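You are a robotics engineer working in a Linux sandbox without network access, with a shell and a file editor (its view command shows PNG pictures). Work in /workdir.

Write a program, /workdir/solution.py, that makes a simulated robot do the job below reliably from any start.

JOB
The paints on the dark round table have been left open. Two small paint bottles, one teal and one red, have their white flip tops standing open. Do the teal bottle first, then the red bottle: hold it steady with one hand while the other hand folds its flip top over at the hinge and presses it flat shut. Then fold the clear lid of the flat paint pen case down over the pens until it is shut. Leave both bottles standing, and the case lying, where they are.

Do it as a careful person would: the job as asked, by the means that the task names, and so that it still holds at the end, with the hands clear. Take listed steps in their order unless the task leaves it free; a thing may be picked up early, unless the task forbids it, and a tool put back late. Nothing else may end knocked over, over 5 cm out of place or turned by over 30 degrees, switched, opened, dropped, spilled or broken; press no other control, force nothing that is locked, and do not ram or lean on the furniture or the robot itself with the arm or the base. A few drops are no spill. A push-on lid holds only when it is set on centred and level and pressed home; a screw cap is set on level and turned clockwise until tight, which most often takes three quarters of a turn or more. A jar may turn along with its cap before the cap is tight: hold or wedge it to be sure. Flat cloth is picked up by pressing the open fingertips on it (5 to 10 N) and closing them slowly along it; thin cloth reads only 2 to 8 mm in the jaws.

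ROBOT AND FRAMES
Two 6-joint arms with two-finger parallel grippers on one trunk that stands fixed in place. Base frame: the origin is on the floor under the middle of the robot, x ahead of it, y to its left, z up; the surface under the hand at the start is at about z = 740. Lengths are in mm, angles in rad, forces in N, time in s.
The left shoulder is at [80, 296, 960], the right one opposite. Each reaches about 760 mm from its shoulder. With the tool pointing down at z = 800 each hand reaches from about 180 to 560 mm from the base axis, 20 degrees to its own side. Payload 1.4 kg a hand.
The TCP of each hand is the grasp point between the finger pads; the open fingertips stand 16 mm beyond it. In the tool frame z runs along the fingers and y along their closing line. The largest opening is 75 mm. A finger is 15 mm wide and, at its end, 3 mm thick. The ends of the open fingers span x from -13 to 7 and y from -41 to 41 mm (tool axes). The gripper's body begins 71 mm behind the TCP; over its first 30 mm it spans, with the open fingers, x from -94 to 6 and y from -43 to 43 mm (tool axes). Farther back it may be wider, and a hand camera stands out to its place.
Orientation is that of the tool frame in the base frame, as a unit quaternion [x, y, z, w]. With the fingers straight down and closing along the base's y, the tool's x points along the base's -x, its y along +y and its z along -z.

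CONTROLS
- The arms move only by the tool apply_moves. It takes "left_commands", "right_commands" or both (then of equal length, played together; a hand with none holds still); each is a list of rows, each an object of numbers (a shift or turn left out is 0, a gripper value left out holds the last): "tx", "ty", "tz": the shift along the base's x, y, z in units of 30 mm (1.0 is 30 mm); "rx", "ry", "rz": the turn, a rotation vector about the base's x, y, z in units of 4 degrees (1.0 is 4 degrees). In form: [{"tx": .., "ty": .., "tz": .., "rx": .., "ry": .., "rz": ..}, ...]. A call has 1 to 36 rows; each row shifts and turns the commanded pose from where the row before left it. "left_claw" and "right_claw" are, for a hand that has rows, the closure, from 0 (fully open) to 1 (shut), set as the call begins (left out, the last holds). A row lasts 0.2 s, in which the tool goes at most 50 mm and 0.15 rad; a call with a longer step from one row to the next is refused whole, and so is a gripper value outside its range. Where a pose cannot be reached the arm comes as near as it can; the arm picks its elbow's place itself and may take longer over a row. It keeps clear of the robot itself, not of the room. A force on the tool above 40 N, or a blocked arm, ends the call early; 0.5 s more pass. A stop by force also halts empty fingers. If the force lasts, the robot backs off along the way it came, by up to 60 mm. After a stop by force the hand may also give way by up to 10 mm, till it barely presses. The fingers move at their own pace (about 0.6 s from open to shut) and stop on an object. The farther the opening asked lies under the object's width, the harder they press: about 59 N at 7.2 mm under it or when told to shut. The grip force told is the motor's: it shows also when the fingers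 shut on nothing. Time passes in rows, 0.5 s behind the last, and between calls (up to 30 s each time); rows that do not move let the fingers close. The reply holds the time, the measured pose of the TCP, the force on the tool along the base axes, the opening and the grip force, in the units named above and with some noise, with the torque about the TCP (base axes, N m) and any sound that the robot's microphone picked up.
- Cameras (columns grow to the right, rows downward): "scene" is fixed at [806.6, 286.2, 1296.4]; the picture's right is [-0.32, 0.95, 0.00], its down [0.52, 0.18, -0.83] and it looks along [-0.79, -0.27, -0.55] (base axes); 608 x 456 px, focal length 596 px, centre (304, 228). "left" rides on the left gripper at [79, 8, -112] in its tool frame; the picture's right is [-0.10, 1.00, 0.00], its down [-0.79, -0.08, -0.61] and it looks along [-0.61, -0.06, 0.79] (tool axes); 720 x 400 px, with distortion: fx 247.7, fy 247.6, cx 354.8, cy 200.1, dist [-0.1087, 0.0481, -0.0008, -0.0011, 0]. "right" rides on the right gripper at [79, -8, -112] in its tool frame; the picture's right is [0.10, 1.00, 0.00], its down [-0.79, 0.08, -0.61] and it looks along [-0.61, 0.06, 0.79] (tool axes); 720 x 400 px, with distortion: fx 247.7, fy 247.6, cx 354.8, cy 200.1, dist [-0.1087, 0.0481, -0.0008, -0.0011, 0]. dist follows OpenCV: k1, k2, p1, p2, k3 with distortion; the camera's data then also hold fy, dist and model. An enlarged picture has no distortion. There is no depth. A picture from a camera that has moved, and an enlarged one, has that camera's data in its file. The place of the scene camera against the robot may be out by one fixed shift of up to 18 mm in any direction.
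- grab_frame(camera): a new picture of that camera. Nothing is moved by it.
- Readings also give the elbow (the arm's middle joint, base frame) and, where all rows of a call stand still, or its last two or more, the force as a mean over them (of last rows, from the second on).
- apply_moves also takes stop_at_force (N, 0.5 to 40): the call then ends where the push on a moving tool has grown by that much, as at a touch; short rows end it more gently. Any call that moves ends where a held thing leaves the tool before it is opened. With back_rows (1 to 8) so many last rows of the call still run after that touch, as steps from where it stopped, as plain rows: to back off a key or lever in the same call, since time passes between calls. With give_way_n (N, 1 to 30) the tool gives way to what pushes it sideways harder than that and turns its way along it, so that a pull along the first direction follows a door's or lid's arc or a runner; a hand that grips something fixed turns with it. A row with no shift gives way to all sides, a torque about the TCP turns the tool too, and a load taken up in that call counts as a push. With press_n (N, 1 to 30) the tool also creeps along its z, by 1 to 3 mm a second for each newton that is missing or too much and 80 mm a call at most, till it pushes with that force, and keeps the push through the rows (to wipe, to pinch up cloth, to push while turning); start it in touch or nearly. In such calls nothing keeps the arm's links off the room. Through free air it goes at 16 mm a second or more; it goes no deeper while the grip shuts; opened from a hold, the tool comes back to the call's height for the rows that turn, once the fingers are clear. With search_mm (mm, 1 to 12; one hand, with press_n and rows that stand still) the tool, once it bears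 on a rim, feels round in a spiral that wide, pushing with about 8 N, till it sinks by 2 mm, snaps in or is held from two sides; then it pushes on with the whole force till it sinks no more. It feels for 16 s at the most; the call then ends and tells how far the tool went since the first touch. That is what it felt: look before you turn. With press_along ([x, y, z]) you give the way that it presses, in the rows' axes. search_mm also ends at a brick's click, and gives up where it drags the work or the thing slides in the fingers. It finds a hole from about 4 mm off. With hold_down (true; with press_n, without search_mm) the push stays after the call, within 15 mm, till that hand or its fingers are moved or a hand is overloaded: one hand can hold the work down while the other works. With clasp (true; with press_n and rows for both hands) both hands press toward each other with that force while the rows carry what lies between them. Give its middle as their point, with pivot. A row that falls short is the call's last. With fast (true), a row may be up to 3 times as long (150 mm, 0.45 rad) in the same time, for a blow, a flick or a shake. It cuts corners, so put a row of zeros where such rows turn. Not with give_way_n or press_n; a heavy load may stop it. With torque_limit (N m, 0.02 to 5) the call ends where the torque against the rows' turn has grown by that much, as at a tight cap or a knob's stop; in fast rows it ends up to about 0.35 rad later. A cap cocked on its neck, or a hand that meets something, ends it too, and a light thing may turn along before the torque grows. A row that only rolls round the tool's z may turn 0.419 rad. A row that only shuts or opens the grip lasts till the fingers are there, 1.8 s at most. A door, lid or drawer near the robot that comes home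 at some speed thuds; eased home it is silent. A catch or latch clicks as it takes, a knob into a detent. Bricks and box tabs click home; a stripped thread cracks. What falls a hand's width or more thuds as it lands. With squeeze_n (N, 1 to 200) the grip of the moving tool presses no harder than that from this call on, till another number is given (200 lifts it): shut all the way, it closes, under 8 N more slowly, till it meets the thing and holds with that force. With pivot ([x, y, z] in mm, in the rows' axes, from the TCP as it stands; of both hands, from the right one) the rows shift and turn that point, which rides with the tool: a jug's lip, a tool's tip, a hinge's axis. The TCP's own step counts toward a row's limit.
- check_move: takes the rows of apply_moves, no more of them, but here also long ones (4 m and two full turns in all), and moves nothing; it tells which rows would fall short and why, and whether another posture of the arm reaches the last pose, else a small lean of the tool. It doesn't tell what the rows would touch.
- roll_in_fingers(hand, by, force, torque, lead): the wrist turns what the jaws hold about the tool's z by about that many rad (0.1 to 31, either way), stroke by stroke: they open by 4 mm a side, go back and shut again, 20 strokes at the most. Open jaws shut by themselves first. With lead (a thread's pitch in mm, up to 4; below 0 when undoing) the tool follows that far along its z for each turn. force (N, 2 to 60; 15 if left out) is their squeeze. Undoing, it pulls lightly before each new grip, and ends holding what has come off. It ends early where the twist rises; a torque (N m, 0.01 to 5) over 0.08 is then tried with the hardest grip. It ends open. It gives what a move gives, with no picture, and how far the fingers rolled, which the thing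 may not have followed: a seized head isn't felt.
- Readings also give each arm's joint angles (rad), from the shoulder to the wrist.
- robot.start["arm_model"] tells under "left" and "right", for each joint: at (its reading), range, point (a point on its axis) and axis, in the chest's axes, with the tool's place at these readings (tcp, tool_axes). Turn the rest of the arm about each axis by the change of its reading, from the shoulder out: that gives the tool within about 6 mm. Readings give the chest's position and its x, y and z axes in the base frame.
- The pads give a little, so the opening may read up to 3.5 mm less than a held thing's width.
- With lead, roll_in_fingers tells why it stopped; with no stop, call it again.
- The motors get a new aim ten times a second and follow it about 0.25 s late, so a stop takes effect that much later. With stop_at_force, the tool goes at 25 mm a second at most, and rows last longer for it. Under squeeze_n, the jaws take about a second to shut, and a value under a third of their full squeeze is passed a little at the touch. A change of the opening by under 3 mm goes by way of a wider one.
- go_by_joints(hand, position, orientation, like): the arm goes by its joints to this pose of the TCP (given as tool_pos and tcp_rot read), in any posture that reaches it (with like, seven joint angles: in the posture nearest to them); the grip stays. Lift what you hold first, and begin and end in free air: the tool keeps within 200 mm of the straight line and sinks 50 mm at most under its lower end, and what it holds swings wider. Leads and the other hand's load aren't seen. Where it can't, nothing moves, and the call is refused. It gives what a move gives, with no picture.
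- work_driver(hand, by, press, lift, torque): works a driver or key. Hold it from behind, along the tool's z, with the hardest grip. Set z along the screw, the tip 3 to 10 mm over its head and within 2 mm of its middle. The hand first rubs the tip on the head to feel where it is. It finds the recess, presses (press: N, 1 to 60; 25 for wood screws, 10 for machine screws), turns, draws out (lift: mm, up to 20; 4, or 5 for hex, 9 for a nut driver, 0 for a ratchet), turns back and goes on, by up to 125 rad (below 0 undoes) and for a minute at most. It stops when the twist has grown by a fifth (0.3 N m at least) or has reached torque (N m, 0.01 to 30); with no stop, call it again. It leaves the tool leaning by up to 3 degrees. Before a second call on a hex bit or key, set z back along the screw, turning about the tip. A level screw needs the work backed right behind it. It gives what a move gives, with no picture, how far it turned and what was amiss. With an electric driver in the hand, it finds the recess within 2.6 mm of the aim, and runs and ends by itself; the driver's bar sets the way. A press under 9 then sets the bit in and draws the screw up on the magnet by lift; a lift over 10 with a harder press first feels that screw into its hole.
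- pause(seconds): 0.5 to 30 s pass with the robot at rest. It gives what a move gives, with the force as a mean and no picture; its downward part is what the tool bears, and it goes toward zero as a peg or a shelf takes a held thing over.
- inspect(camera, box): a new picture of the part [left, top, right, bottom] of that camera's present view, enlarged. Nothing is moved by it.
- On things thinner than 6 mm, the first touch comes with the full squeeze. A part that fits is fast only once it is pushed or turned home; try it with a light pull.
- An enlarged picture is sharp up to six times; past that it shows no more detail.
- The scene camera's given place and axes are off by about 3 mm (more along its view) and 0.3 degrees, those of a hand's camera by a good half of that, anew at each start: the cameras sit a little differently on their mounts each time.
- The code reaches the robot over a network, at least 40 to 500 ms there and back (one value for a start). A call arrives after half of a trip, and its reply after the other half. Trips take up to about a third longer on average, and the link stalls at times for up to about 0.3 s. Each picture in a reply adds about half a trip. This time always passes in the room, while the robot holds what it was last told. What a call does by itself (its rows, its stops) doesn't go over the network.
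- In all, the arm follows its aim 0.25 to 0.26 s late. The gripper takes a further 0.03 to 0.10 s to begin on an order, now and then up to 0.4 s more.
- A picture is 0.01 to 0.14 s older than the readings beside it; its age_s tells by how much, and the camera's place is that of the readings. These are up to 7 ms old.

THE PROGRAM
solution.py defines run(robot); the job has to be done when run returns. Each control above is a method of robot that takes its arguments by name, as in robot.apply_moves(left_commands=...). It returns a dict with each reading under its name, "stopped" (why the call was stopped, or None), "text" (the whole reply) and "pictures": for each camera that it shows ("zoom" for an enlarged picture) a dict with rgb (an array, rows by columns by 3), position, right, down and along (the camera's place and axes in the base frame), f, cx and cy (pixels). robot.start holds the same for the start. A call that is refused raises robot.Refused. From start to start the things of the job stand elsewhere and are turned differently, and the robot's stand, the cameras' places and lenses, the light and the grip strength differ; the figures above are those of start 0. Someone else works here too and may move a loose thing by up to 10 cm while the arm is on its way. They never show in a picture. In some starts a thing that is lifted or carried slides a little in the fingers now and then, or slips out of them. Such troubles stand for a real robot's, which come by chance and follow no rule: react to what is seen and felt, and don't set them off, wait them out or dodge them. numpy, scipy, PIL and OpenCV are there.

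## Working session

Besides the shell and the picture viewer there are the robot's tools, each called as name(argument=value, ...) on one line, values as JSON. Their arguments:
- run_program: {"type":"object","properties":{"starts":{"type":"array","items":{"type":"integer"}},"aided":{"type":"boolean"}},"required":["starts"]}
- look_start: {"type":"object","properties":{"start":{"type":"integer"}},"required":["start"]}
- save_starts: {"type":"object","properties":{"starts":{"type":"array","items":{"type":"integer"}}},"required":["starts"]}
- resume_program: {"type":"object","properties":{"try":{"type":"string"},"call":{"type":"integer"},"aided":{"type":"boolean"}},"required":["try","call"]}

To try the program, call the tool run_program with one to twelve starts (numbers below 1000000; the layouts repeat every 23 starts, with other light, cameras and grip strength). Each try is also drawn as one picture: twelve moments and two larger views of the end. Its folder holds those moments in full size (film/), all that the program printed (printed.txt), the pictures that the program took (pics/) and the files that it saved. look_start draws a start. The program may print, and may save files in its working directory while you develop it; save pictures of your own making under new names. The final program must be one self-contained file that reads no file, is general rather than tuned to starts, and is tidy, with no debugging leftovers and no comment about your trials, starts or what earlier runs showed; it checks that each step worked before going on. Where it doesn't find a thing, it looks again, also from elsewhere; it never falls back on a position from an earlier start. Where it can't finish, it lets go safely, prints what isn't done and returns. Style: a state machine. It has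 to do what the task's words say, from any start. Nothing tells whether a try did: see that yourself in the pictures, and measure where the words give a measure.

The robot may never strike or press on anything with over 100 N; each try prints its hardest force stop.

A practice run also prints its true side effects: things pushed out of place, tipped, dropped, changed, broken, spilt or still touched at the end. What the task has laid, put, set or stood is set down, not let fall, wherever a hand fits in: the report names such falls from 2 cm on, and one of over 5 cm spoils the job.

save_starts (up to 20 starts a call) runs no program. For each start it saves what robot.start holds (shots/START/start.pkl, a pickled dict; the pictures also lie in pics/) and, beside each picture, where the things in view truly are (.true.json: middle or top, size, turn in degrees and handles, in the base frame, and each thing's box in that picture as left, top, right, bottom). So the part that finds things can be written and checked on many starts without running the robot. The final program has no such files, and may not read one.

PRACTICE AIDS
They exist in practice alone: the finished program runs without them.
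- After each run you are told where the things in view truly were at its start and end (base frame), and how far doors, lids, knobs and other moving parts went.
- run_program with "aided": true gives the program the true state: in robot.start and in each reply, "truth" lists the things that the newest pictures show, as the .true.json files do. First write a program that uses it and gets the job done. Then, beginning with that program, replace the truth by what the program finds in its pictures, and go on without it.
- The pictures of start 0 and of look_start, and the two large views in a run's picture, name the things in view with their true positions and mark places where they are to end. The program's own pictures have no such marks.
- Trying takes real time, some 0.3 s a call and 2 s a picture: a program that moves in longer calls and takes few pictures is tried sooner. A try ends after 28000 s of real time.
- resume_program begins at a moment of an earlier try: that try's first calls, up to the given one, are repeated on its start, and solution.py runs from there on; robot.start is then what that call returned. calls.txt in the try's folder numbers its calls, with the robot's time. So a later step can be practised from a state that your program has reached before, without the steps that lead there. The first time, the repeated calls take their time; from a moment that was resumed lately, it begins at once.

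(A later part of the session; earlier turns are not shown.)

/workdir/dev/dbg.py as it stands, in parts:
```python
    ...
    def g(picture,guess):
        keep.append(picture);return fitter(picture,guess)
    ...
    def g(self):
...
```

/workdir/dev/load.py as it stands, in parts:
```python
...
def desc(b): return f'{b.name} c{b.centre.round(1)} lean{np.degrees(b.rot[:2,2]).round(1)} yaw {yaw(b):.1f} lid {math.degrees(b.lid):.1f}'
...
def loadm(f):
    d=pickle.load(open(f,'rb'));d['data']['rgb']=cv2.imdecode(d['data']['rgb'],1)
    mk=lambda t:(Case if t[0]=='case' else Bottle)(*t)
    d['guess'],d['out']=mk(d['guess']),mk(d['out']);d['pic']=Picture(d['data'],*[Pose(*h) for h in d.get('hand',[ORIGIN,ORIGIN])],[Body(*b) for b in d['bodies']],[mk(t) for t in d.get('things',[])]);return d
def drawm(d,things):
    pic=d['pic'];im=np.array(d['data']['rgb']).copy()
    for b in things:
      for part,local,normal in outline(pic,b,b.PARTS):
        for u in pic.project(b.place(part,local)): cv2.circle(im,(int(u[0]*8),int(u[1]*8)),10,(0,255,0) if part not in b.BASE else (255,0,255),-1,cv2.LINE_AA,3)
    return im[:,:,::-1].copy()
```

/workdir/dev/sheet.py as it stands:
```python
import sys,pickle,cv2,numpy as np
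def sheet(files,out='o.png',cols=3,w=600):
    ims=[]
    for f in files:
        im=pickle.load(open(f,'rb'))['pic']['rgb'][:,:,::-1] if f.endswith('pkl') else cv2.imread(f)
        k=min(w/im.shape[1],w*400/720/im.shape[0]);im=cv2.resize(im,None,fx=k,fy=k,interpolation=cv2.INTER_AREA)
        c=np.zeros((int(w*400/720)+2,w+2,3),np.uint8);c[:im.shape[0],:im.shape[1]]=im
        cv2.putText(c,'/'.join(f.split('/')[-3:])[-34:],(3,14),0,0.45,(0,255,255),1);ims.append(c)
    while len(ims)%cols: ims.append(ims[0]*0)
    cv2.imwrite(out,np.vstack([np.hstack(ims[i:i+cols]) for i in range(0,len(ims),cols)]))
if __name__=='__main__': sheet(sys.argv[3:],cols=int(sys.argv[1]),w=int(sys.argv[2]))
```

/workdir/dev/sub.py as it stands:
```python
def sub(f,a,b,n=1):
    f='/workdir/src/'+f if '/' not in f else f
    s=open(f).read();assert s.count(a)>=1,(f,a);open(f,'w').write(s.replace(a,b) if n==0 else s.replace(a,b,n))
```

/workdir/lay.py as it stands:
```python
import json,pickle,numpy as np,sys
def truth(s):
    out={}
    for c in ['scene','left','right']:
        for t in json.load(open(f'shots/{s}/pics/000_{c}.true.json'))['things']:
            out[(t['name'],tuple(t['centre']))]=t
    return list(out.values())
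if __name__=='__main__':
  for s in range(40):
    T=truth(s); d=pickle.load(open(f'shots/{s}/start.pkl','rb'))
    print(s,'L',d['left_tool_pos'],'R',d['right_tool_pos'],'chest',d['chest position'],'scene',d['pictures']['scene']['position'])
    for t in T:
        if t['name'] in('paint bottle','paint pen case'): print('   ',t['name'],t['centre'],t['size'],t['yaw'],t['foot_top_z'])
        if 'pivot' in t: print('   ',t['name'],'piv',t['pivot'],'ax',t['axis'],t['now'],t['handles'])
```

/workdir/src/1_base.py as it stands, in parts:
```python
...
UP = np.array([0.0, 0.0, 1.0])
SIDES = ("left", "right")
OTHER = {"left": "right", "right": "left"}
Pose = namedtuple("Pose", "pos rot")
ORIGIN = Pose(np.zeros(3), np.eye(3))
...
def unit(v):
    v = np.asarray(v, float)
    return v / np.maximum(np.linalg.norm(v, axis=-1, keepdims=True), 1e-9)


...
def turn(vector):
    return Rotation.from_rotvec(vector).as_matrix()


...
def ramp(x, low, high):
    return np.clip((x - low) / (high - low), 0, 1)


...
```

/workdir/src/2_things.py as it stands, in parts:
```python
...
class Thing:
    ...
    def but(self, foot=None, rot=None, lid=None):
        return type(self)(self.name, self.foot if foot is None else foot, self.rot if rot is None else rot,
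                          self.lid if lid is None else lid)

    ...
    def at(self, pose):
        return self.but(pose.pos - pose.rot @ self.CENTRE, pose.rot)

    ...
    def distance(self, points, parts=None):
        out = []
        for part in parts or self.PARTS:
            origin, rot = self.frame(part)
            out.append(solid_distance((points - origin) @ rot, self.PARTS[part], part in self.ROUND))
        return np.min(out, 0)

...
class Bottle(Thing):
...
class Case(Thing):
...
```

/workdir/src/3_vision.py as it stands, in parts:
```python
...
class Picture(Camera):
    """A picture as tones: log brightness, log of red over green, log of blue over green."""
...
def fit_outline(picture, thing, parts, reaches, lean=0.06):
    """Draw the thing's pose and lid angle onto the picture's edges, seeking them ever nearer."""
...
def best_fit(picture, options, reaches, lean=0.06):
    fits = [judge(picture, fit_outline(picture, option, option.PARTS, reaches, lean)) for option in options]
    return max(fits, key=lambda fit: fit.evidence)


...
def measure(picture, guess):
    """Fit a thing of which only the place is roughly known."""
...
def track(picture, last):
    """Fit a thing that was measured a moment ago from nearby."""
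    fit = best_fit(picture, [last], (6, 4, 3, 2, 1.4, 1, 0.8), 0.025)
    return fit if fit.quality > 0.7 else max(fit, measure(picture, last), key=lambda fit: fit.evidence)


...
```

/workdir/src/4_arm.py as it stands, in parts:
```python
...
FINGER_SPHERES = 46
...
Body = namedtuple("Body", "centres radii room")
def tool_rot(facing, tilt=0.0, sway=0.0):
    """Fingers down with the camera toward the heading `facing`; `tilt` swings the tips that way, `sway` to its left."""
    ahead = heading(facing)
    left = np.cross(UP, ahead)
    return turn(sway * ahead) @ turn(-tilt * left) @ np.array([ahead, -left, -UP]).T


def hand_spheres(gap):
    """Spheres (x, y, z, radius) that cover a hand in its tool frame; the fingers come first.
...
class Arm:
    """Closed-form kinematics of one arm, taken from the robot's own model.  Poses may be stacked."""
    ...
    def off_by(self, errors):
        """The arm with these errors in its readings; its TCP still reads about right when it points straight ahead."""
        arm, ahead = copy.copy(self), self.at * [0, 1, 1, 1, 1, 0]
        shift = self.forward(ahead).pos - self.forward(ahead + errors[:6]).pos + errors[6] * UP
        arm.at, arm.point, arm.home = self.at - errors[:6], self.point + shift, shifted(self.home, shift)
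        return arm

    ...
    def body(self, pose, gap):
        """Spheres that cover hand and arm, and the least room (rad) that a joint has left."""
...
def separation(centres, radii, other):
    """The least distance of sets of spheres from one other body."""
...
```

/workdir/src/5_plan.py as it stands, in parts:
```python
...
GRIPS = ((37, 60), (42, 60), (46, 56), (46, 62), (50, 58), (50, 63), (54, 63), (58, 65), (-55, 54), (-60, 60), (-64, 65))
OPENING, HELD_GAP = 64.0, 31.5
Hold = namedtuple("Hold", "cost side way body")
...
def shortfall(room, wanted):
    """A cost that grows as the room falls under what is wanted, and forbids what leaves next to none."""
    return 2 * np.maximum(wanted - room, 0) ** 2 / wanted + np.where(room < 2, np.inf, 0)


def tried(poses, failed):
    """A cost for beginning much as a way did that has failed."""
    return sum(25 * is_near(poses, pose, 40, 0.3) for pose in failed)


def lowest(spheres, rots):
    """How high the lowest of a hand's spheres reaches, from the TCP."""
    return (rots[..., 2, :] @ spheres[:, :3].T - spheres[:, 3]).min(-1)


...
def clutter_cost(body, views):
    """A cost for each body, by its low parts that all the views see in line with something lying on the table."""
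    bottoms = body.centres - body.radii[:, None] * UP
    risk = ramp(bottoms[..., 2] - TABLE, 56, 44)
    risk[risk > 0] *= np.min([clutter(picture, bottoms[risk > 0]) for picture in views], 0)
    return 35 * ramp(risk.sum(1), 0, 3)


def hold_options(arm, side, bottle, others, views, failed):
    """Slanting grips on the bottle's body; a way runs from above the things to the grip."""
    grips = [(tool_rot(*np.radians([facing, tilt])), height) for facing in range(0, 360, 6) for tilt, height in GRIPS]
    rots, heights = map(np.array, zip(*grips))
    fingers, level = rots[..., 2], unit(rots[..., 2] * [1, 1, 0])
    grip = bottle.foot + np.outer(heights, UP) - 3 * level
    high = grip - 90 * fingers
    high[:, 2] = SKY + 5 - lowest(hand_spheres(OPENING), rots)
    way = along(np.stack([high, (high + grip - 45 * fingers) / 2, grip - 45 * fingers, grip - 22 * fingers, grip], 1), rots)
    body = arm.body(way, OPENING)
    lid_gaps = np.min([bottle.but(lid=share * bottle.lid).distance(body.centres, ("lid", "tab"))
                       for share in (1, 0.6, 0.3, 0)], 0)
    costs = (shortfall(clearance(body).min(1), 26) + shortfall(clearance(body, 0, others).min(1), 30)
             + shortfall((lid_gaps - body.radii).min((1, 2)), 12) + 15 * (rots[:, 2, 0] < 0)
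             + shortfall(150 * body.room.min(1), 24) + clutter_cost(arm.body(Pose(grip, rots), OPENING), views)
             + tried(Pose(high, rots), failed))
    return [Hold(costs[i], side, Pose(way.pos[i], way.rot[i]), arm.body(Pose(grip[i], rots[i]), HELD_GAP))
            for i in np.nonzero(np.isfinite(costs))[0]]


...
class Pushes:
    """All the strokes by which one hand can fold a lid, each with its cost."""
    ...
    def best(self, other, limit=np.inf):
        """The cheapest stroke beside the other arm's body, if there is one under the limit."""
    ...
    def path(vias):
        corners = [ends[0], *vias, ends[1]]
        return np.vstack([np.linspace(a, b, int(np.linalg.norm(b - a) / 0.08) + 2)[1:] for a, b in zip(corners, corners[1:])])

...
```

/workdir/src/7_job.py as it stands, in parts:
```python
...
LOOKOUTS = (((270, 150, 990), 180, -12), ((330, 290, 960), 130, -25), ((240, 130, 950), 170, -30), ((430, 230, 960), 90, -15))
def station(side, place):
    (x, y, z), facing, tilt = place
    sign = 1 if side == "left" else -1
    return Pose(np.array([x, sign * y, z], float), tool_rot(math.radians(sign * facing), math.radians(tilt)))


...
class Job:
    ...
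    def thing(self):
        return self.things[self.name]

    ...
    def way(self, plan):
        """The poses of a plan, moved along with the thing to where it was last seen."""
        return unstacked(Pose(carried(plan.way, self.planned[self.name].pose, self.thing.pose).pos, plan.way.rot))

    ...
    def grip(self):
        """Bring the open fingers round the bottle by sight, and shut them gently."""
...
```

View /workdir/o2.png

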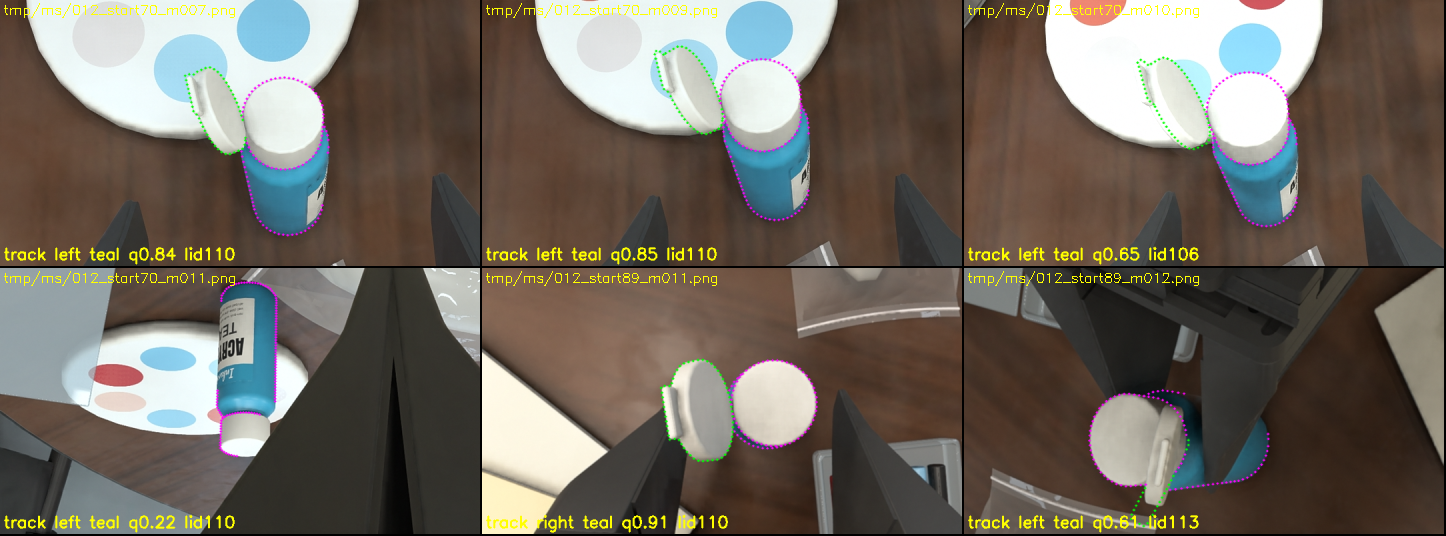

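View /workdir/runs/012_start70/film.png

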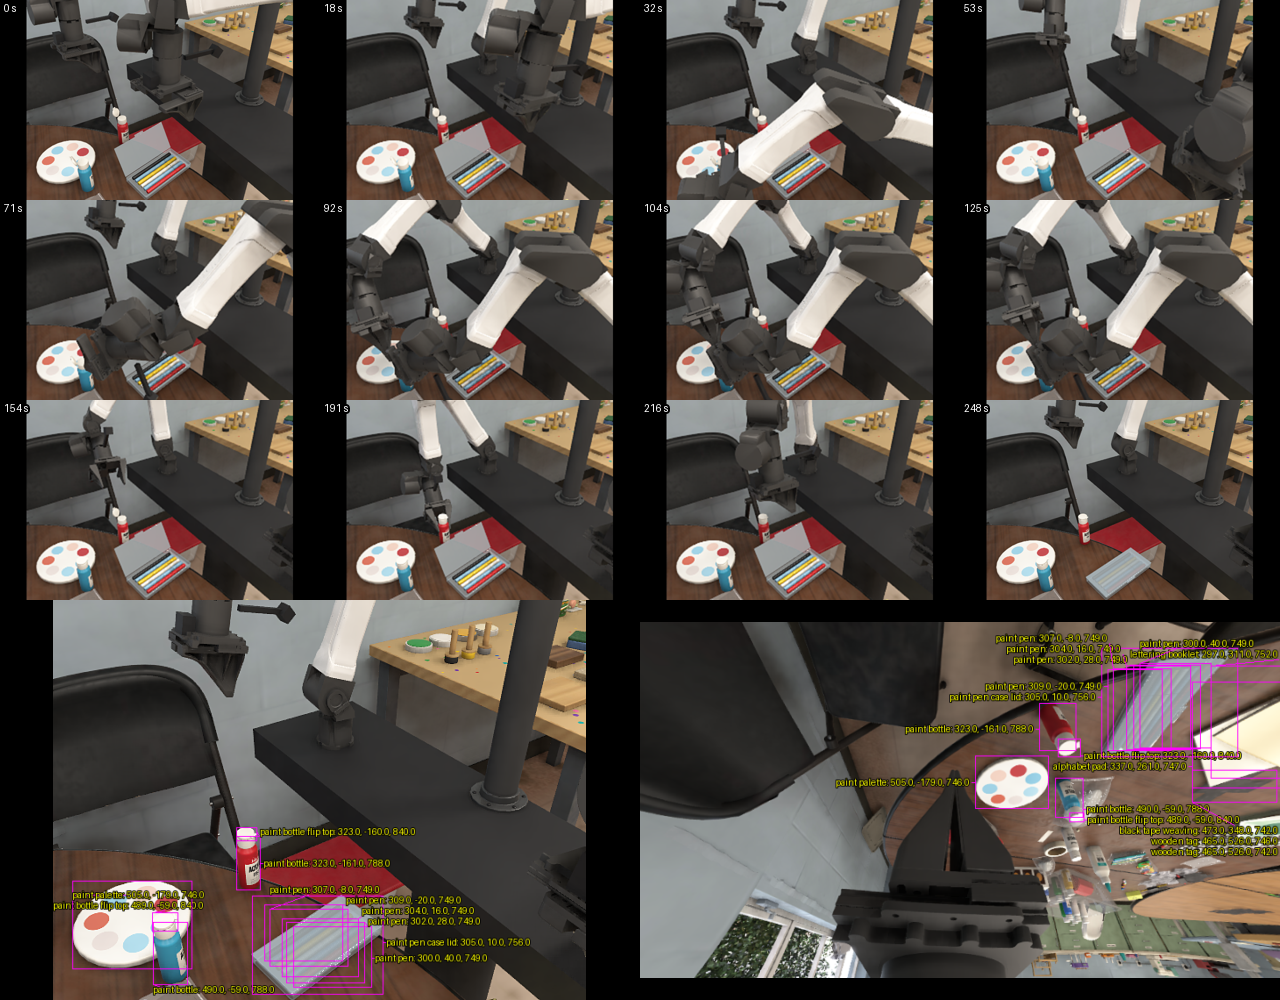

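```bash
cd /workdir && for d in runs/012_start* runs/011_start*; do echo "== $d"; awk '/^(FOLD|CHECK)/{n=0; if($1=="FOLD") printf "\n  %s %s ", $1,$2} /^  push/{p=$0} /lag/{n++} /click/{printf "click@%d %s %s", n, $0 ~ /err/ ? "sweep" : "press", p}' $d/dbg.txt; echo; done; grep -n click runs/012_start70/dbg.txt | cut -c1-200; ls runs/012_start70
```

```text
== runs/012_start69

  FOLD ['teal'] click@2 press   push right UP f140 tilt27 cost 13
  FOLD ['red'] click@0 sweep   push left UP f-135 tilt24 cost 32
  FOLD ['case'] click@0 sweep   push right UP f165 tilt12 cost 16
== runs/012_start70

  FOLD ['teal'] 
  FOLD ['teal'] click@2 press   push right DN f-117 tilt46 cost 45
  FOLD ['red'] click@0 sweep   push left DN f159 tilt39 cost 51
  FOLD ['case'] click@0 sweep   push right DN f180 tilt12 cost 9
== runs/012_start75

  FOLD ['teal'] click@1 press   push right DN f180 tilt36 cost 13
  FOLD ['red'] click@1 press   push left UP f-140 tilt27 cost 27
  FOLD ['case'] click@0 sweep   push left DN f105 tilt0 cost 8
== runs/012_start83

  FOLD ['teal'] click@2 press   push right UP f123 tilt17 cost 12
  FOLD ['red'] click@1 press   push left UP f-138 tilt17 cost 37
  FOLD ['case'] click@0 sweep   push left DN f105 tilt0 cost 12
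== runs/012_start85

  FOLD ['teal'] click@1 press   push right UP f123 tilt17 cost 12
  FOLD ['red'] click@0 sweep   push left UP f171 tilt49 cost 22
  FOLD ['case'] click@0 sweep   push left DN f60 tilt0 cost 13
== runs/012_start86

  FOLD ['teal'] click@0 sweep   push right UP f138 tilt17 cost 11
  FOLD ['red'] click@0 sweep   push left UP f-123 tilt17 cost 10
  FOLD ['case'] click@0 sweep   push left DN f105 tilt0 cost 12
== runs/012_start88

  FOLD ['teal'] click@1 press   push right UP f123 tilt17 cost 12
  FOLD ['red'] click@0 sweep   push right UP f160 tilt33 cost 35
  FOLD ['case'] click@0 sweep   push right DN f120 tilt0 cost 9
== runs/012_start89

  FOLD ['teal'] click@1 press   push left DN f-165 tilt48 cost 38
  FOLD ['red'] click@2 press   push left UP f-125 tilt27 cost 14
  FOLD ['case'] click@1 press   push left DN f105 tilt0 cost 8
== runs/011_start47

  FOLD ['teal'] click@4 press   push left UP f-130 tilt33 cost 22
  FOLD ['red'] click@2 press   push left DN f159 tilt39 cost 49
  FOLD ['case'] click@0 sweep   push right DN f180 tilt12 cost 8
== runs/011_start52

  FOLD ['teal'] click@2 press   push right UP f123 tilt17 cost 11
  FOLD ['red'] click@0 sweep   push left UP f-140 tilt27 cost 24
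  FOLD ['case'] click@0 sweep   push left DN f105 tilt0 cost 8
== runs/011_start58

  FOLD ['teal'] click@1 press   push right UP f-37 tilt38 cost 16
  FOLD ['red'] click@1 press   push left UP f22 tilt38 cost 17
  FOLD ['case'] click@0 sweep   push left UP f60 tilt12 cost 10
== runs/011_start60

  FOLD ['teal'] click@0 sweep   push right UP f123 tilt17 cost 12
  FOLD ['red'] click@0 sweep   push left UP f-138 tilt17 cost 35
  FOLD ['case'] click@0 sweep   push left DN f90 tilt0 cost 12
== runs/011_start65

  FOLD ['teal'] click@2 press   push right UP f123 tilt17 cost 12
  FOLD ['red'] 
  FOLD ['red'] 
  FOLD ['red'] 
  FOLD ['red'] 
  FOLD ['red'] 
  FOLD ['red'] 
  FOLD ['red'] click@0 sweep   push left UP f40 tilt33 cost 26
  FOLD ['case'] click@0 sweep   push right DN f120 tilt0 cost 9
== runs/011_start66

  FOLD ['teal'] click@0 sweep   push left UP f-75 tilt24 cost 29
  FOLD ['red'] click@0 sweep   push left UP f-125 tilt27 cost 14
  FOLD ['case'] click@0 sweep   push left DN f90 tilt0 cost 8
111:      l t135.3 at [492.8 -59.  806. ] lag [ 1.4 -0.1  1.2] F[-1.1, 1.3, 0.4] gap 63.7 ['heard: click']
145:      l t179.3 at [ 325.5 -151.6  860.6] err [-1.2  0.4 -1.2] F[3.9, -3.8, -1.0] gap 0.0 ['heard: click']
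176:      r t234.4 at [295.4  35.5 776.6] err [-0.5  0.4 -0.7] F[0.1, -0.8, 1.7] gap 0.0 ['heard: click']
calls.txt
dbg.txt
film
film.png
log.pkl
m001.pkl
m002.pkl
m003.pkl
m004.pkl
m005.pkl
m006.pkl
m007.pkl
m008.pkl
m009.pkl
m010.pkl
m011.pkl
m012.pkl
m013.pkl
m014.pkl
m015.pkl
m016.pkl
m017.pkl
m018.pkl
m019.pkl
m020.pkl
m021.pkl
m022.pkl
m023.pkl
m024.pkl
m025.pkl
m026.pkl
m027.pkl
m028.pkl
m029.pkl
m030.pkl
m031.pkl
m032.pkl
m033.pkl
m034.pkl
m035.pkl
pics
printed.txt
solution.py
```

```bash
cd /workdir && cat > dev/r3.py <<'E'
exec(open('/workdir/dev/load.py').read())
d=loadm('runs/012_start89/m012.pkl');p=d['pic'];g=d['guess'];ims=[]
f0=best_fit(p,[g],(6,4,3,2,1.4,1,0.8),0.025);print(f0[1:],desc(f0.thing))
f1=measure(p,g);print(f1[1:],desc(f1.thing))
f2=best_fit(p,[g.at(Pose(f1.thing.centre,g.rot))],(2.6,2,1.4,1,.8,.8),0.025);print(f2[1:],desc(f2.thing))
for t in (g,f0.thing,f1.thing,f2.thing): ims.append(drawm(d,[t]))
cv2.imwrite('o.png',np.vstack([np.hstack(ims[:2]),np.hstack(ims[2:])]))
E
python dev/r3.py
```

```text
(np.float64(0.16934704670153825), np.float64(15.32456484074742)) teal c[400.7 199.2 837.1] lean[1.2 0.9] yaw -51.7 lid 109.8
(np.float64(0.6065374194045532), np.float64(37.651866789699774)) teal c[400.7 199.6 837.6] lean[1.4 1. ] yaw -98.1 lid 112.9
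(np.float64(0.7822319282284204), np.float64(35.56122295678096)) teal c[400.7 199.3 837.1] lean[1.2 0.9] yaw -79.9 lid 109.7
```

View /workdir/o.png

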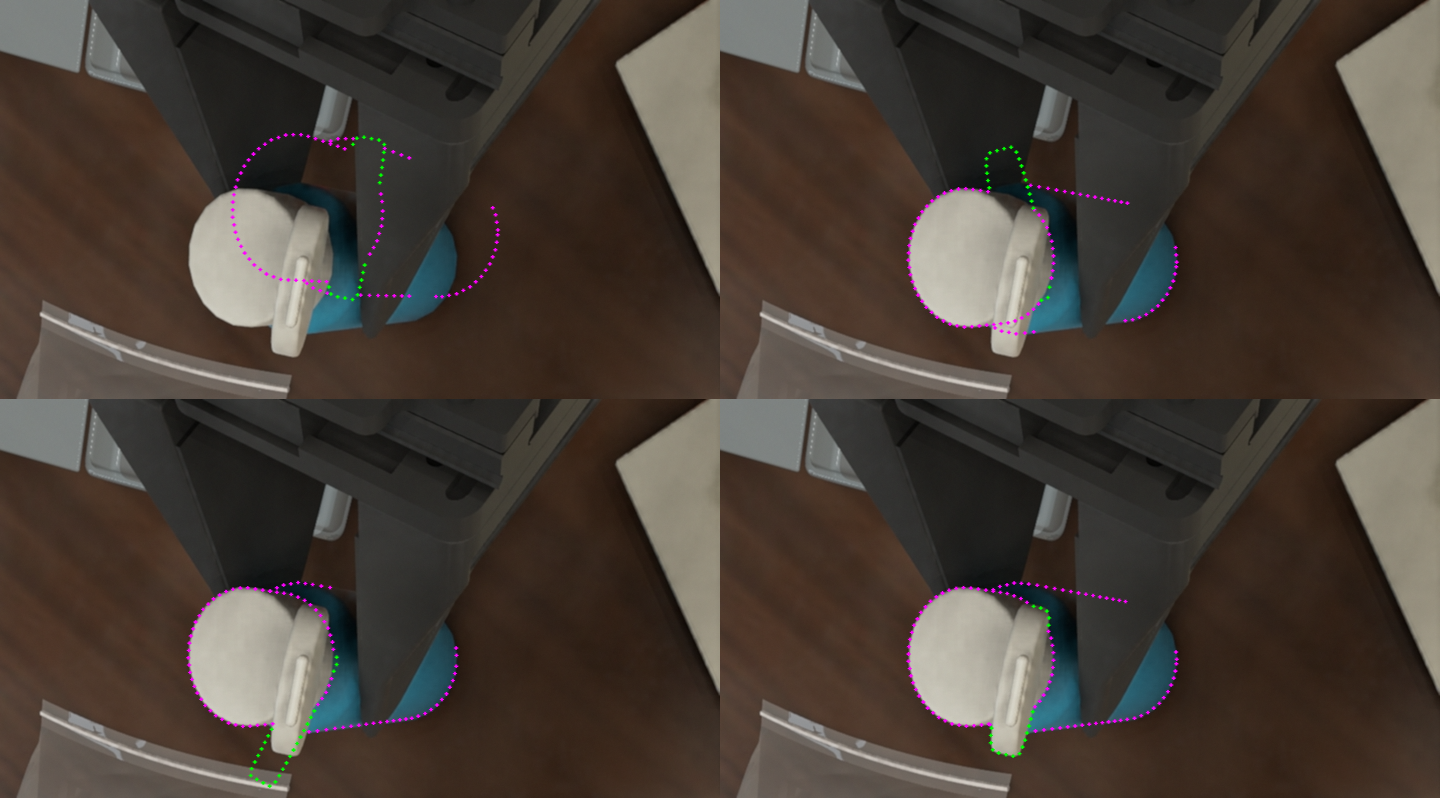

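```bash
cd /workdir && cat dev/r2.py dev/sub.py; cat runs/012_start70/calls.txt | sed -n 1,22p | cut -c1-150; python - <<'E'
import pickle
print(open('/workdir/runs/012_start70/calls.txt').read().count('\n'))
E
```

```text
# recompute saved measurements; print those that changed
exec(open('/workdir/dev/load.py').read())
from multiprocessing import Pool
def one(f):
    d=loadm(f);t=time.process_time();fit=globals()[d['kind']](d['pic'],d['guess']);o=d['out']
    ch=abs(fit.quality-d['q'])>0.1 or np.linalg.norm(fit.thing.centre-o.centre)>2.5 or abs(fit.thing.lid-o.lid)>0.1 or d['kind']=='read_lid'
    return (ch and max(fit.quality,d['q'])>0.4) and f'{f[5:-4]} {d["kind"]} {d["cam"]} {o.name} q{d["q"]:.2f}->{fit.quality:.2f} e{d.get("e",0):.0f}->{fit.evidence:.0f} d{(fit.thing.centre-o.centre).round(1)} yaw {yaw(o):.0f}->{yaw(fit.thing):.0f} lid {math.degrees(o.lid):.0f}->{math.degrees(fit.thing.lid):.0f} {time.process_time()-t:.1f}s'
with Pool(2) as P:
    for r in P.imap(one,sys.argv[1:]):
        if r: print(r)
def sub(f,a,b,n=1):
    f='/workdir/src/'+f if '/' not in f else f
    s=open(f).read();assert s.count(a)>=1,(f,a);open(f,'w').write(s.replace(a,b) if n==0 else s.replace(a,b,n))
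1 3.2 s apply_moves
2 5.9 s apply_moves
3 6.0 s grab_frame
4 6.4 s inspect
5 7.2 s inspect
6 7.9 s inspect
7 8.6 s grab_frame
8 9.1 s inspect
9 10.2 s inspect
10 11.3 s inspect
11 12.3 s grab_frame
12 12.6 s grab_frame
13 18.4 s apply_moves
14 24.5 s apply_moves
15 24.6 s inspect
16 25.0 s inspect
17 27.0 s apply_moves
18 27.1 s inspect
19 29.0 s apply_moves
20 29.1 s inspect
21 31.7 s apply_moves
22 32.9 s apply_moves
131
```

```bash
cd /workdir && python - <<'E'
import sys;sys.path.insert(0,'dev')
from sub import sub
sub('3_vision.py','''    fit = best_fit(picture, [last], (6, 4, 3, 2, 1.4, 1, 0.8), 0.025)
    return fit if fit.quality > 0.7 else max(fit, measure(picture, last), key=lambda fit: fit.evidence)
''','''    rough = fit_outline(picture, last, last.PARTS, (6, 4, 3, 2.6), 0.025)
    fit = best_fit(picture, [rough, last.at(Pose(rough.centre, last.rot))], (2.6, 2, 1.4, 1, 0.8), 0.025)
    if fit.quality > 0.7:
        return fit
    fresh = measure(picture, last)
    return fresh if fresh.evidence > fit.evidence + 6 * fit.trusted else fit
''')
E
time python dev/r2.py runs/012_start*/m*.pkl | cut -c1-170
```

```text
012_start69/m014 read_lid right teal q0.88->0.88 e57->57 d[-0. -0.  0.] yaw 89->89 lid -1->-1 1.1s
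012_start69/m015 read_lid left teal q0.85->0.85 e52->52 d[-0.  0.  0.] yaw 91->91 lid -1->-1 1.1s
012_start69/m022 read_lid left red q0.92->0.92 e48->48 d[ 0. -0.  0.] yaw 146->146 lid 0->0 1.1s
012_start69/m023 read_lid right red q0.93->0.93 e63->63 d[-0.  0. -0.] yaw 145->145 lid -0->-0 1.1s
012_start69/m027 read_lid right case q0.96->0.96 e73->73 d[ 0.  -0.  -0.1] yaw 98->98 lid 0->0 1.2s
012_start70/m022 read_lid right teal q0.89->0.90 e58->57 d[ 0.1  0.5 -0.3] yaw 168->169 lid 3->4 1.2s
012_start70/m023 read_lid right teal q0.88->0.88 e55->57 d[ 0.1  0.6 -0.4] yaw 163->167 lid 2->3 1.2s
012_start70/m024 read_lid left teal q0.91->0.92 e69->68 d[ 0.  0. -0.] yaw 171->168 lid 1->1 1.2s
012_start70/m031 read_lid left red q0.92->0.92 e72->72 d[ 0. -0. -0.] yaw 128->128 lid -1->-1 1.1s
012_start70/m032 read_lid right red q0.93->0.93 e66->66 d[-0.  -0.   0.1] yaw 119->119 lid -1->-1 1.1s
012_start70/m035 read_lid right case q0.96->0.96 e75->75 d[-0.  0. -0.] yaw 100->100 lid 1->1 1.2s
012_start75/m013 read_lid right teal q0.93->0.93 e66->66 d[ 0.  0. -0.] yaw 88->88 lid -1->-1 1.2s
012_start75/m014 read_lid left teal q0.81->0.81 e44->44 d[-0.  0.  0.] yaw 87->87 lid -1->-1 1.1s
012_start75/m022 read_lid left red q0.79->0.80 e41->41 d[ 0. -0. -0.] yaw 144->144 lid 1->1 1.2s
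012_start75/m023 read_lid right red q0.93->0.93 e68->68 d[-0. -0.  0.] yaw 144->144 lid -1->-1 1.2s
012_start75/m027 read_lid left case q0.94->0.94 e71->71 d[0.  0.  0.1] yaw 98->98 lid 0->0 1.2s
012_start83/m014 read_lid right teal q0.84->0.84 e45->45 d[-0. -0. -0.] yaw 89->89 lid -0->-0 1.3s
012_start83/m015 read_lid left teal q0.80->0.80 e45->45 d[-0. -0.  0.] yaw 91->91 lid -1->-1 1.1s
012_start83/m022 read_lid left red q0.81->0.81 e42->42 d[ 0.  -0.  -0.1] yaw 128->128 lid 2->2 1.0s
012_start83/m023 read_lid right red q0.93->0.93 e66->66 d[-0.  -0.   0.1] yaw 127->127 lid -2->-2 1.0s
012_start83/m026 read_lid left case q0.96->0.96 e73->73 d[-0.   0.   0.1] yaw 98->98 lid 0->0 1.1s
012_start85/m014 read_lid right teal q0.82->0.82 e44->44 d[-0. -0.  0.] yaw 92->92 lid 0->0 1.2s
012_start85/m015 read_lid left teal q0.81->0.81 e46->46 d[ 0. -0. -0.] yaw 94->94 lid -1->-1 1.0s
012_start85/m022 read_lid left red q0.77->0.78 e34->35 d[ 0.  -0.   0.1] yaw -167->-167 lid -1->-1 1.0s
012_start85/m023 read_lid right red q0.89->0.89 e52->52 d[-0.   0.  -0.1] yaw -167->-167 lid 1->1 1.3s
012_start85/m026 read_lid left case q0.96->0.96 e75->75 d[ 0.  0. -0.] yaw 97->97 lid 1->1 1.3s
012_start86/m014 read_lid right teal q0.76->0.76 e39->39 d[ 0.  0. -0.] yaw 87->87 lid -1->-1 1.3s
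012_start86/m015 read_lid left teal q0.81->0.82 e47->48 d[-0.   0.1  0.1] yaw 89->87 lid -1->-1 1.8s
012_start86/m022 read_lid left red q0.90->0.90 e51->51 d[-0.  0.  0.] yaw -29->-29 lid -1->-1 1.2s
012_start86/m023 read_lid right red q0.94->0.94 e62->62 d[-0. -0.  0.] yaw -32->-32 lid 1->1 2.0s
012_start86/m026 read_lid left case q0.96->0.96 e73->73 d[-0.  0.  0.] yaw 98->98 lid 0->0 1.1s
012_start88/m014 read_lid right teal q0.82->0.82 e43->43 d[ 0.  0. -0.] yaw 91->91 lid 1->1 1.0s
012_start88/m015 read_lid left teal q0.82->0.82 e47->47 d[0. 0. 0.] yaw 90->90 lid -1->-1 1.1s
012_start88/m022 read_lid right red q0.79->0.79 e40->40 d[-0.  0.  0.] yaw 65->65 lid -1->-1 1.0s
012_start88/m023 read_lid left red q0.75->0.75 e55->55 d[-0.  0.  0.] yaw 62->62 lid -2->-2 1.0s
012_start88/m026 read_lid right case q0.96->0.96 e74->74 d[-0.  0.  0.] yaw 99->99 lid 1->1 1.1s
012_start89/m012 track left teal q0.61->0.78 e38->36 d[ 0.  -0.3 -0.5] yaw -98->-80 lid 113->110 0.2s
012_start89/m019 track right teal q0.65->0.65 e27->27 d[ 0.8 -1.4  2.3] yaw -78->-79 lid 107->109 1.1s
012_start89/m021 read_lid left teal q0.90->0.90 e60->60 d[ 0. -0. -0.] yaw -81->-81 lid 0->0 1.1s
012_start89/m022 read_lid right teal q0.71->0.71 e38->38 d[ 0.  -0.1  0. ] yaw -83->-82 lid 1->1 1.2s
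012_start89/m029 read_lid left red q0.76->0.76 e50->50 d[-0.   0.   0.1] yaw -20->-20 lid -1->-2 1.0s
012_start89/m030 read_lid right red q0.92->0.92 e59->59 d[ 0.   0.  -0.1] yaw -18->-19 lid 2->2 1.2s
012_start89/m033 read_lid left case q0.96->0.96 e73->73 d[0.  0.  0.1] yaw 97->97 lid 0->0 1.1s
real	0m59.732s
user	1m55.950s
sys	0m1.321s
```

```bash
cd /workdir && cat > dev/p6.py <<'E'
exec(open('/workdir/dev/load.py').read())
b=Bottle('teal',[400,0,740],np.eye(3))
hs=hand_spheres(HELD_GAP)
for tilt,h in GRIPS:
    o=f'{tilt:4d} {h} heel {h+lowest(hand_spheres(64)[FINGER_SPHERES:],tool_rot(0,math.radians(tilt))):.0f}:'
    for f in range(0,181,15):
        R=tool_rot(*np.radians([f,tilt]));p=b.foot+h*UP-3*unit(R[:,2]*[1,1,0]);c=p+hs[:,:3]@R.T
        g=np.min([b.but(lid=s*b.lid).distance(c,("lid","tab")) for s in(1,.6,.3,0)],0)-hs[:,3]
        o+=f' {g.min():5.1f}'
    print(o)
E
python dev/p6.py
```

```text
  37 60 heel 56:   9.7   9.5  10.9  10.9   9.8   9.4  11.8  13.7  13.1  13.8  13.5  13.1  14.7
  42 60 heel 46:  12.7  12.8  13.0  13.0  12.7  12.8  15.1  16.0  15.7  16.3  15.7  16.0  16.8
  46 56 heel 35:  17.6  17.5  17.8  17.8  17.4  17.9  20.3  21.1  20.3  20.6  20.7  20.3  21.2
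  46 62 heel 41:  14.2  13.6  13.3  13.4  13.3  13.7  15.6  16.4  15.9  16.5  16.0  16.2  17.3
  50 58 heel 29:  19.0  18.5  18.1  18.0  18.1  18.8  20.7  21.4  20.9  21.4  21.0  21.1  21.7
  50 63 heel 34:  16.0  14.6  14.4  14.4  14.3  14.9  16.8  17.6  16.9  17.6  17.1  17.2  18.3
  54 63 heel 26:  17.6  16.3  16.2  16.2  16.2  16.8  18.8  19.5  18.8  19.4  19.0  18.9  20.1
  58 65 heel 20:  17.8  16.6  16.5  16.6  16.5  17.2  19.1  19.9  19.1  19.7  19.4  19.2  19.9
 -55 54 heel 34:   2.2   2.1   1.4  -1.1  -1.1  -6.0 -10.4  -8.8  -8.3  -9.6  -9.1  -3.9   0.4
 -60 60 heel 26:   3.5   3.5   0.4  -0.9   0.0  -3.5  -5.8  -7.6  -7.4  -7.6  -7.1  -3.0   0.6
 -64 65 heel 20:   3.9   3.9   1.6   1.5   2.1  -2.1  -6.5  -4.3  -5.6  -5.2  -6.1  -3.9   1.2
```

```bash
cd /workdir && python - <<'E'
import sys;sys.path.insert(0,'dev')
from sub import sub
sub('5_plan.py','''def hold_options(arm''','''def lid_room(body, bottle):
    """How near each body comes to the lid anywhere on its swing."""
    gaps = [bottle.but(lid=share * bottle.lid).distance(body.centres, ("lid", "tab")) for share in (1, 0.6, 0.3, 0)]
    return (np.min(gaps, 0) - body.radii).min(-1)


def hold_options(arm''')
sub('5_plan.py','''    body = arm.body(way, OPENING)
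    lid_gaps = np.min([bottle.but(lid=share * bottle.lid).distance(body.centres, ("lid", "tab"))
                       for share in (1, 0.6, 0.3, 0)], 0)
''','''    body, held = arm.body(way, OPENING), arm.body(Pose(grip, rots), HELD_GAP)
''')
sub('5_plan.py','''             + shortfall((lid_gaps - body.radii).min((1, 2)), 12) + 15 * (rots[:, 2, 0] < 0)
             + shortfall(150 * body.room.min(1), 24) + clutter_cost(arm.body(Pose(grip, rots), OPENING), views)
             + tried(Pose(high, rots), failed))
    return [Hold(costs[i], side, Pose(way.pos[i], way.rot[i]), arm.body(Pose(grip[i], rots[i]), HELD_GAP))
''','''             + shortfall(lid_room(body, bottle).min(1), 12) + 40 * ramp(lid_room(held, bottle), 3.5, 1)
             + shortfall(150 * body.room.min(1), 24) + 15 * (rots[:, 2, 0] < 0)
             + clutter_cost(held, views) + tried(Pose(high, rots), failed))
    return [Hold(costs[i], side, Pose(way.pos[i], way.rot[i]), Body(held.centres[i], held.radii, held.room[i]))
''')
E
cat > dev/p7.py <<'E'
exec(open('/workdir/dev/load.py').read())
def ang(R):
    f=math.degrees(math.atan2(R[1,0],R[0,0]));return f'{"U" if R[2,0]>0 else "D"}f{f:.0f} t{math.degrees(math.acos(min(1,-R[2,2]))):.0f}'
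run='runs/012_start70'
st=pickle.load(open(run+'/log.pkl','rb'))['start']
A={h:Arm(st,h).off_by(np.r_[np.radians(e),0]) for h,e in(('left',[0,.1,0,-.9,1.4,-.3]),('right',[0,0,0,-.6,-1.2,.2]))}
W={'teal':Bottle('teal',[488.5,-65.7,740],turn(math.radians(177.7)*UP)),'red':Bottle('red',[325,-164.3,740],turn(math.radians(116.9)*UP)),'case':Case('case',[310,7.8,740],turn(math.radians(96.8)*UP))}
views=[]
bodies=[A[h].body(station(h,LOOKOUTS[0]),0) for h in SIDES]
for f in sorted(glob.glob(run+'/pics/*_left.json')+glob.glob(run+'/pics/*_right.json'))[2:6][2:]:
    d=json.load(open(f));d['rgb']=cv2.imread(f[:-4]+'png')[:,:,::-1];views.append(Picture(d,ORIGIN,ORIGIN,bodies));print(f)
n='teal';others=[b for k,b in W.items() if k!=n]
holds=[h for side in SIDES for h in hold_options(A[side],side,W[n],others,views,[])]
P={side:Pushes(A[side],side,W[n],others,[]) for side in SIDES}
out=[]
for h in holds:
    if h.cost>70: continue
    p=P[OTHER[h.side]].best(h.body,110-h.cost)
    if p: out.append((h.cost+p.cost,h,p))
out.sort(key=lambda x:x[0]);seen=set()
for c,h,p in out:
    k=(h.side,ang(h.way.rot[0]).split()[1],round(math.atan2(h.way.rot[0][1,0],h.way.rot[0][0,0])*2))
    if k in seen: continue
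    seen.add(k);pb=A[p.side].body(p.way,0)
    print(f'{c:.0f} {h.side} {ang(h.way.rot[0])} c{h.cost:.0f} clut{clutter_cost(Body(h.body.centres[None],h.body.radii,0),views)[0]:.0f} rm{h.body.room:.2f}| {ang(p.way.rot[0])} c{p.cost:.0f} sep{separation(pb.centres,pb.radii,h.body).min():.0f} rm{pb.room.min():.2f}')
    if len(seen)>16: break
E
python dev/p7.py
```

```text
runs/012_start70/pics/013_left.json
runs/012_start70/pics/014_right.json
52 left Uf-102 t37 c26 clut26 rm0.18| Df-176 t50 c26 sep20 rm0.22
53 left Uf-102 t50 c35 clut35 rm0.17| Uf110 t27 c18 sep30 rm0.34
53 left Uf-102 t46 c35 clut35 rm0.17| Uf110 t27 c18 sep27 rm0.34
54 left Uf-102 t42 c35 clut35 rm0.18| Uf110 t27 c19 sep24 rm0.34
58 left Uf-102 t54 c40 clut35 rm0.15| Uf110 t27 c18 sep33 rm0.34
61 right Uf90 t50 c35 clut35 rm0.21| Uf-150 t36 c26 sep30 rm0.22
61 right Uf90 t46 c35 clut35 rm0.22| Uf-142 t38 c26 sep30 rm0.28
61 right Uf102 t46 c35 clut35 rm0.52| Uf-142 t38 c26 sep29 rm0.28
62 right Uf102 t50 c35 clut35 rm0.54| Uf-150 t36 c26 sep27 rm0.22
65 right Uf90 t42 c35 clut35 rm0.22| Uf-142 t38 c30 sep21 rm0.28
66 right Uf90 t54 c40 clut35 rm0.21| Uf-150 t36 c26 sep32 rm0.22
66 left Uf-102 t58 c48 clut35 rm0.13| Uf108 t17 c18 sep25 rm0.31
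67 right Uf102 t42 c35 clut35 rm0.50| Uf-142 t38 c32 sep19 rm0.28
67 right Uf102 t37 c28 clut28 rm0.48| Uf-159 t49 c39 sep22 rm0.24
67 right Uf96 t37 c29 clut29 rm0.35| Uf-159 t49 c38 sep23 rm0.24
73 right Uf90 t58 c47 clut35 rm0.19| Df78 t46 c26 sep25 rm0.33
75 left Uf-96 t37 c50 clut24 rm0.04| Df-176 t50 c25 sep21 rm0.22
```

```bash
cd /workdir && python - <<'E'
import sys;sys.path.insert(0,'dev')
from sub import sub
sub('5_plan.py','''    """A cost for each body, by its low parts that all the views see in line with something lying on the table."""
    bottoms = body.centres - body.radii[:, None] * UP
''','''    """A cost for each body, by the low parts behind its fingers that all views see in line with something on the table."""
    bottoms = (body.centres - body.radii[:, None] * UP)[:, FINGER_SPHERES:]
''')
E
python dev/p7.py | head -6; cat dev/p5.py
```

```text
runs/012_start70/pics/013_left.json
runs/012_start70/pics/014_right.json
26 left Uf-102 t37 c0 clut0 rm0.18| Df-176 t50 c26 sep20 rm0.22
37 right Uf90 t37 c0 clut0 rm0.21| Uf-159 t49 c37 sep24 rm0.24
39 right Uf102 t37 c0 clut0 rm0.48| Uf-159 t49 c39 sep22 rm0.24
45 left Uf-102 t42 c26 clut26 rm0.18| Uf110 t27 c19 sep24 rm0.34
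exec(open('/workdir/dev/load.py').read())
rng=np.random.default_rng(int(sys.argv[1]))
def ang(R):
    f=math.degrees(math.atan2(R[1,0],R[0,0]));return f'f{f:.0f} tilt{math.degrees(math.acos(min(1,-R[2,2]))):.0f}'
park={h:Pose(np.array([250,330*g,1000.]),tool_rot(math.pi,-.2)) for h,g in(('left',1),('right',-1))}
C=[]
for it in range(int(sys.argv[2])):
    s=rng.integers(23);n=('teal','red')[it%2]
    st=pickle.load(open(f'shots/{s}/start.pkl','rb'));W=true_things(truth(s));A={h:Arm(st,h) for h in SIDES}
    if n=='red': W['teal']=W['teal'].but(lid=0.)
    others=[b for k,b in W.items() if k!=n]
    while 1:
        b=W[n].but(W[n].foot+rng.uniform(40,100)*heading(rng.uniform(0,7)))
        if min(o.distance(b.corners()).min() for o in others)>15 and np.hypot(*(b.foot[:2]-[700,0]))<430: break
    holds=[h for side in SIDES for h in hold_options(A[side],side,park[side],b,others,lambda p:0)]
    P={side:Pushes(A[side],side,park[side],b,others) for side in SIDES}
    h=best_hold(holds,P)
    if h is None: print(s,desc(b),'NONE',len(holds));C.append(999);continue
    p=P[OTHER[h.side]].best(h.body);pb=A[p.side].body(p.way,0);hb=A[h.side].body(h.way,64);C.append(h.cost+p.cost)
    if C[-1]>80: print(s,desc(b),f'{h.side[0]} {ang(h.way.rot[0])} c{h.cost:.0f} cl{clearance(hb,0,others).min():.0f} rm{hb.room.min():.2f}; {ang(p.way.rot[0])} c{p.cost:.0f} sep{separation(pb.centres,pb.radii,h.body).min():.0f} rm{pb.room.min():.2f}',flush=True)
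print(np.percentile(C,[10,50,75,90,95]))
```

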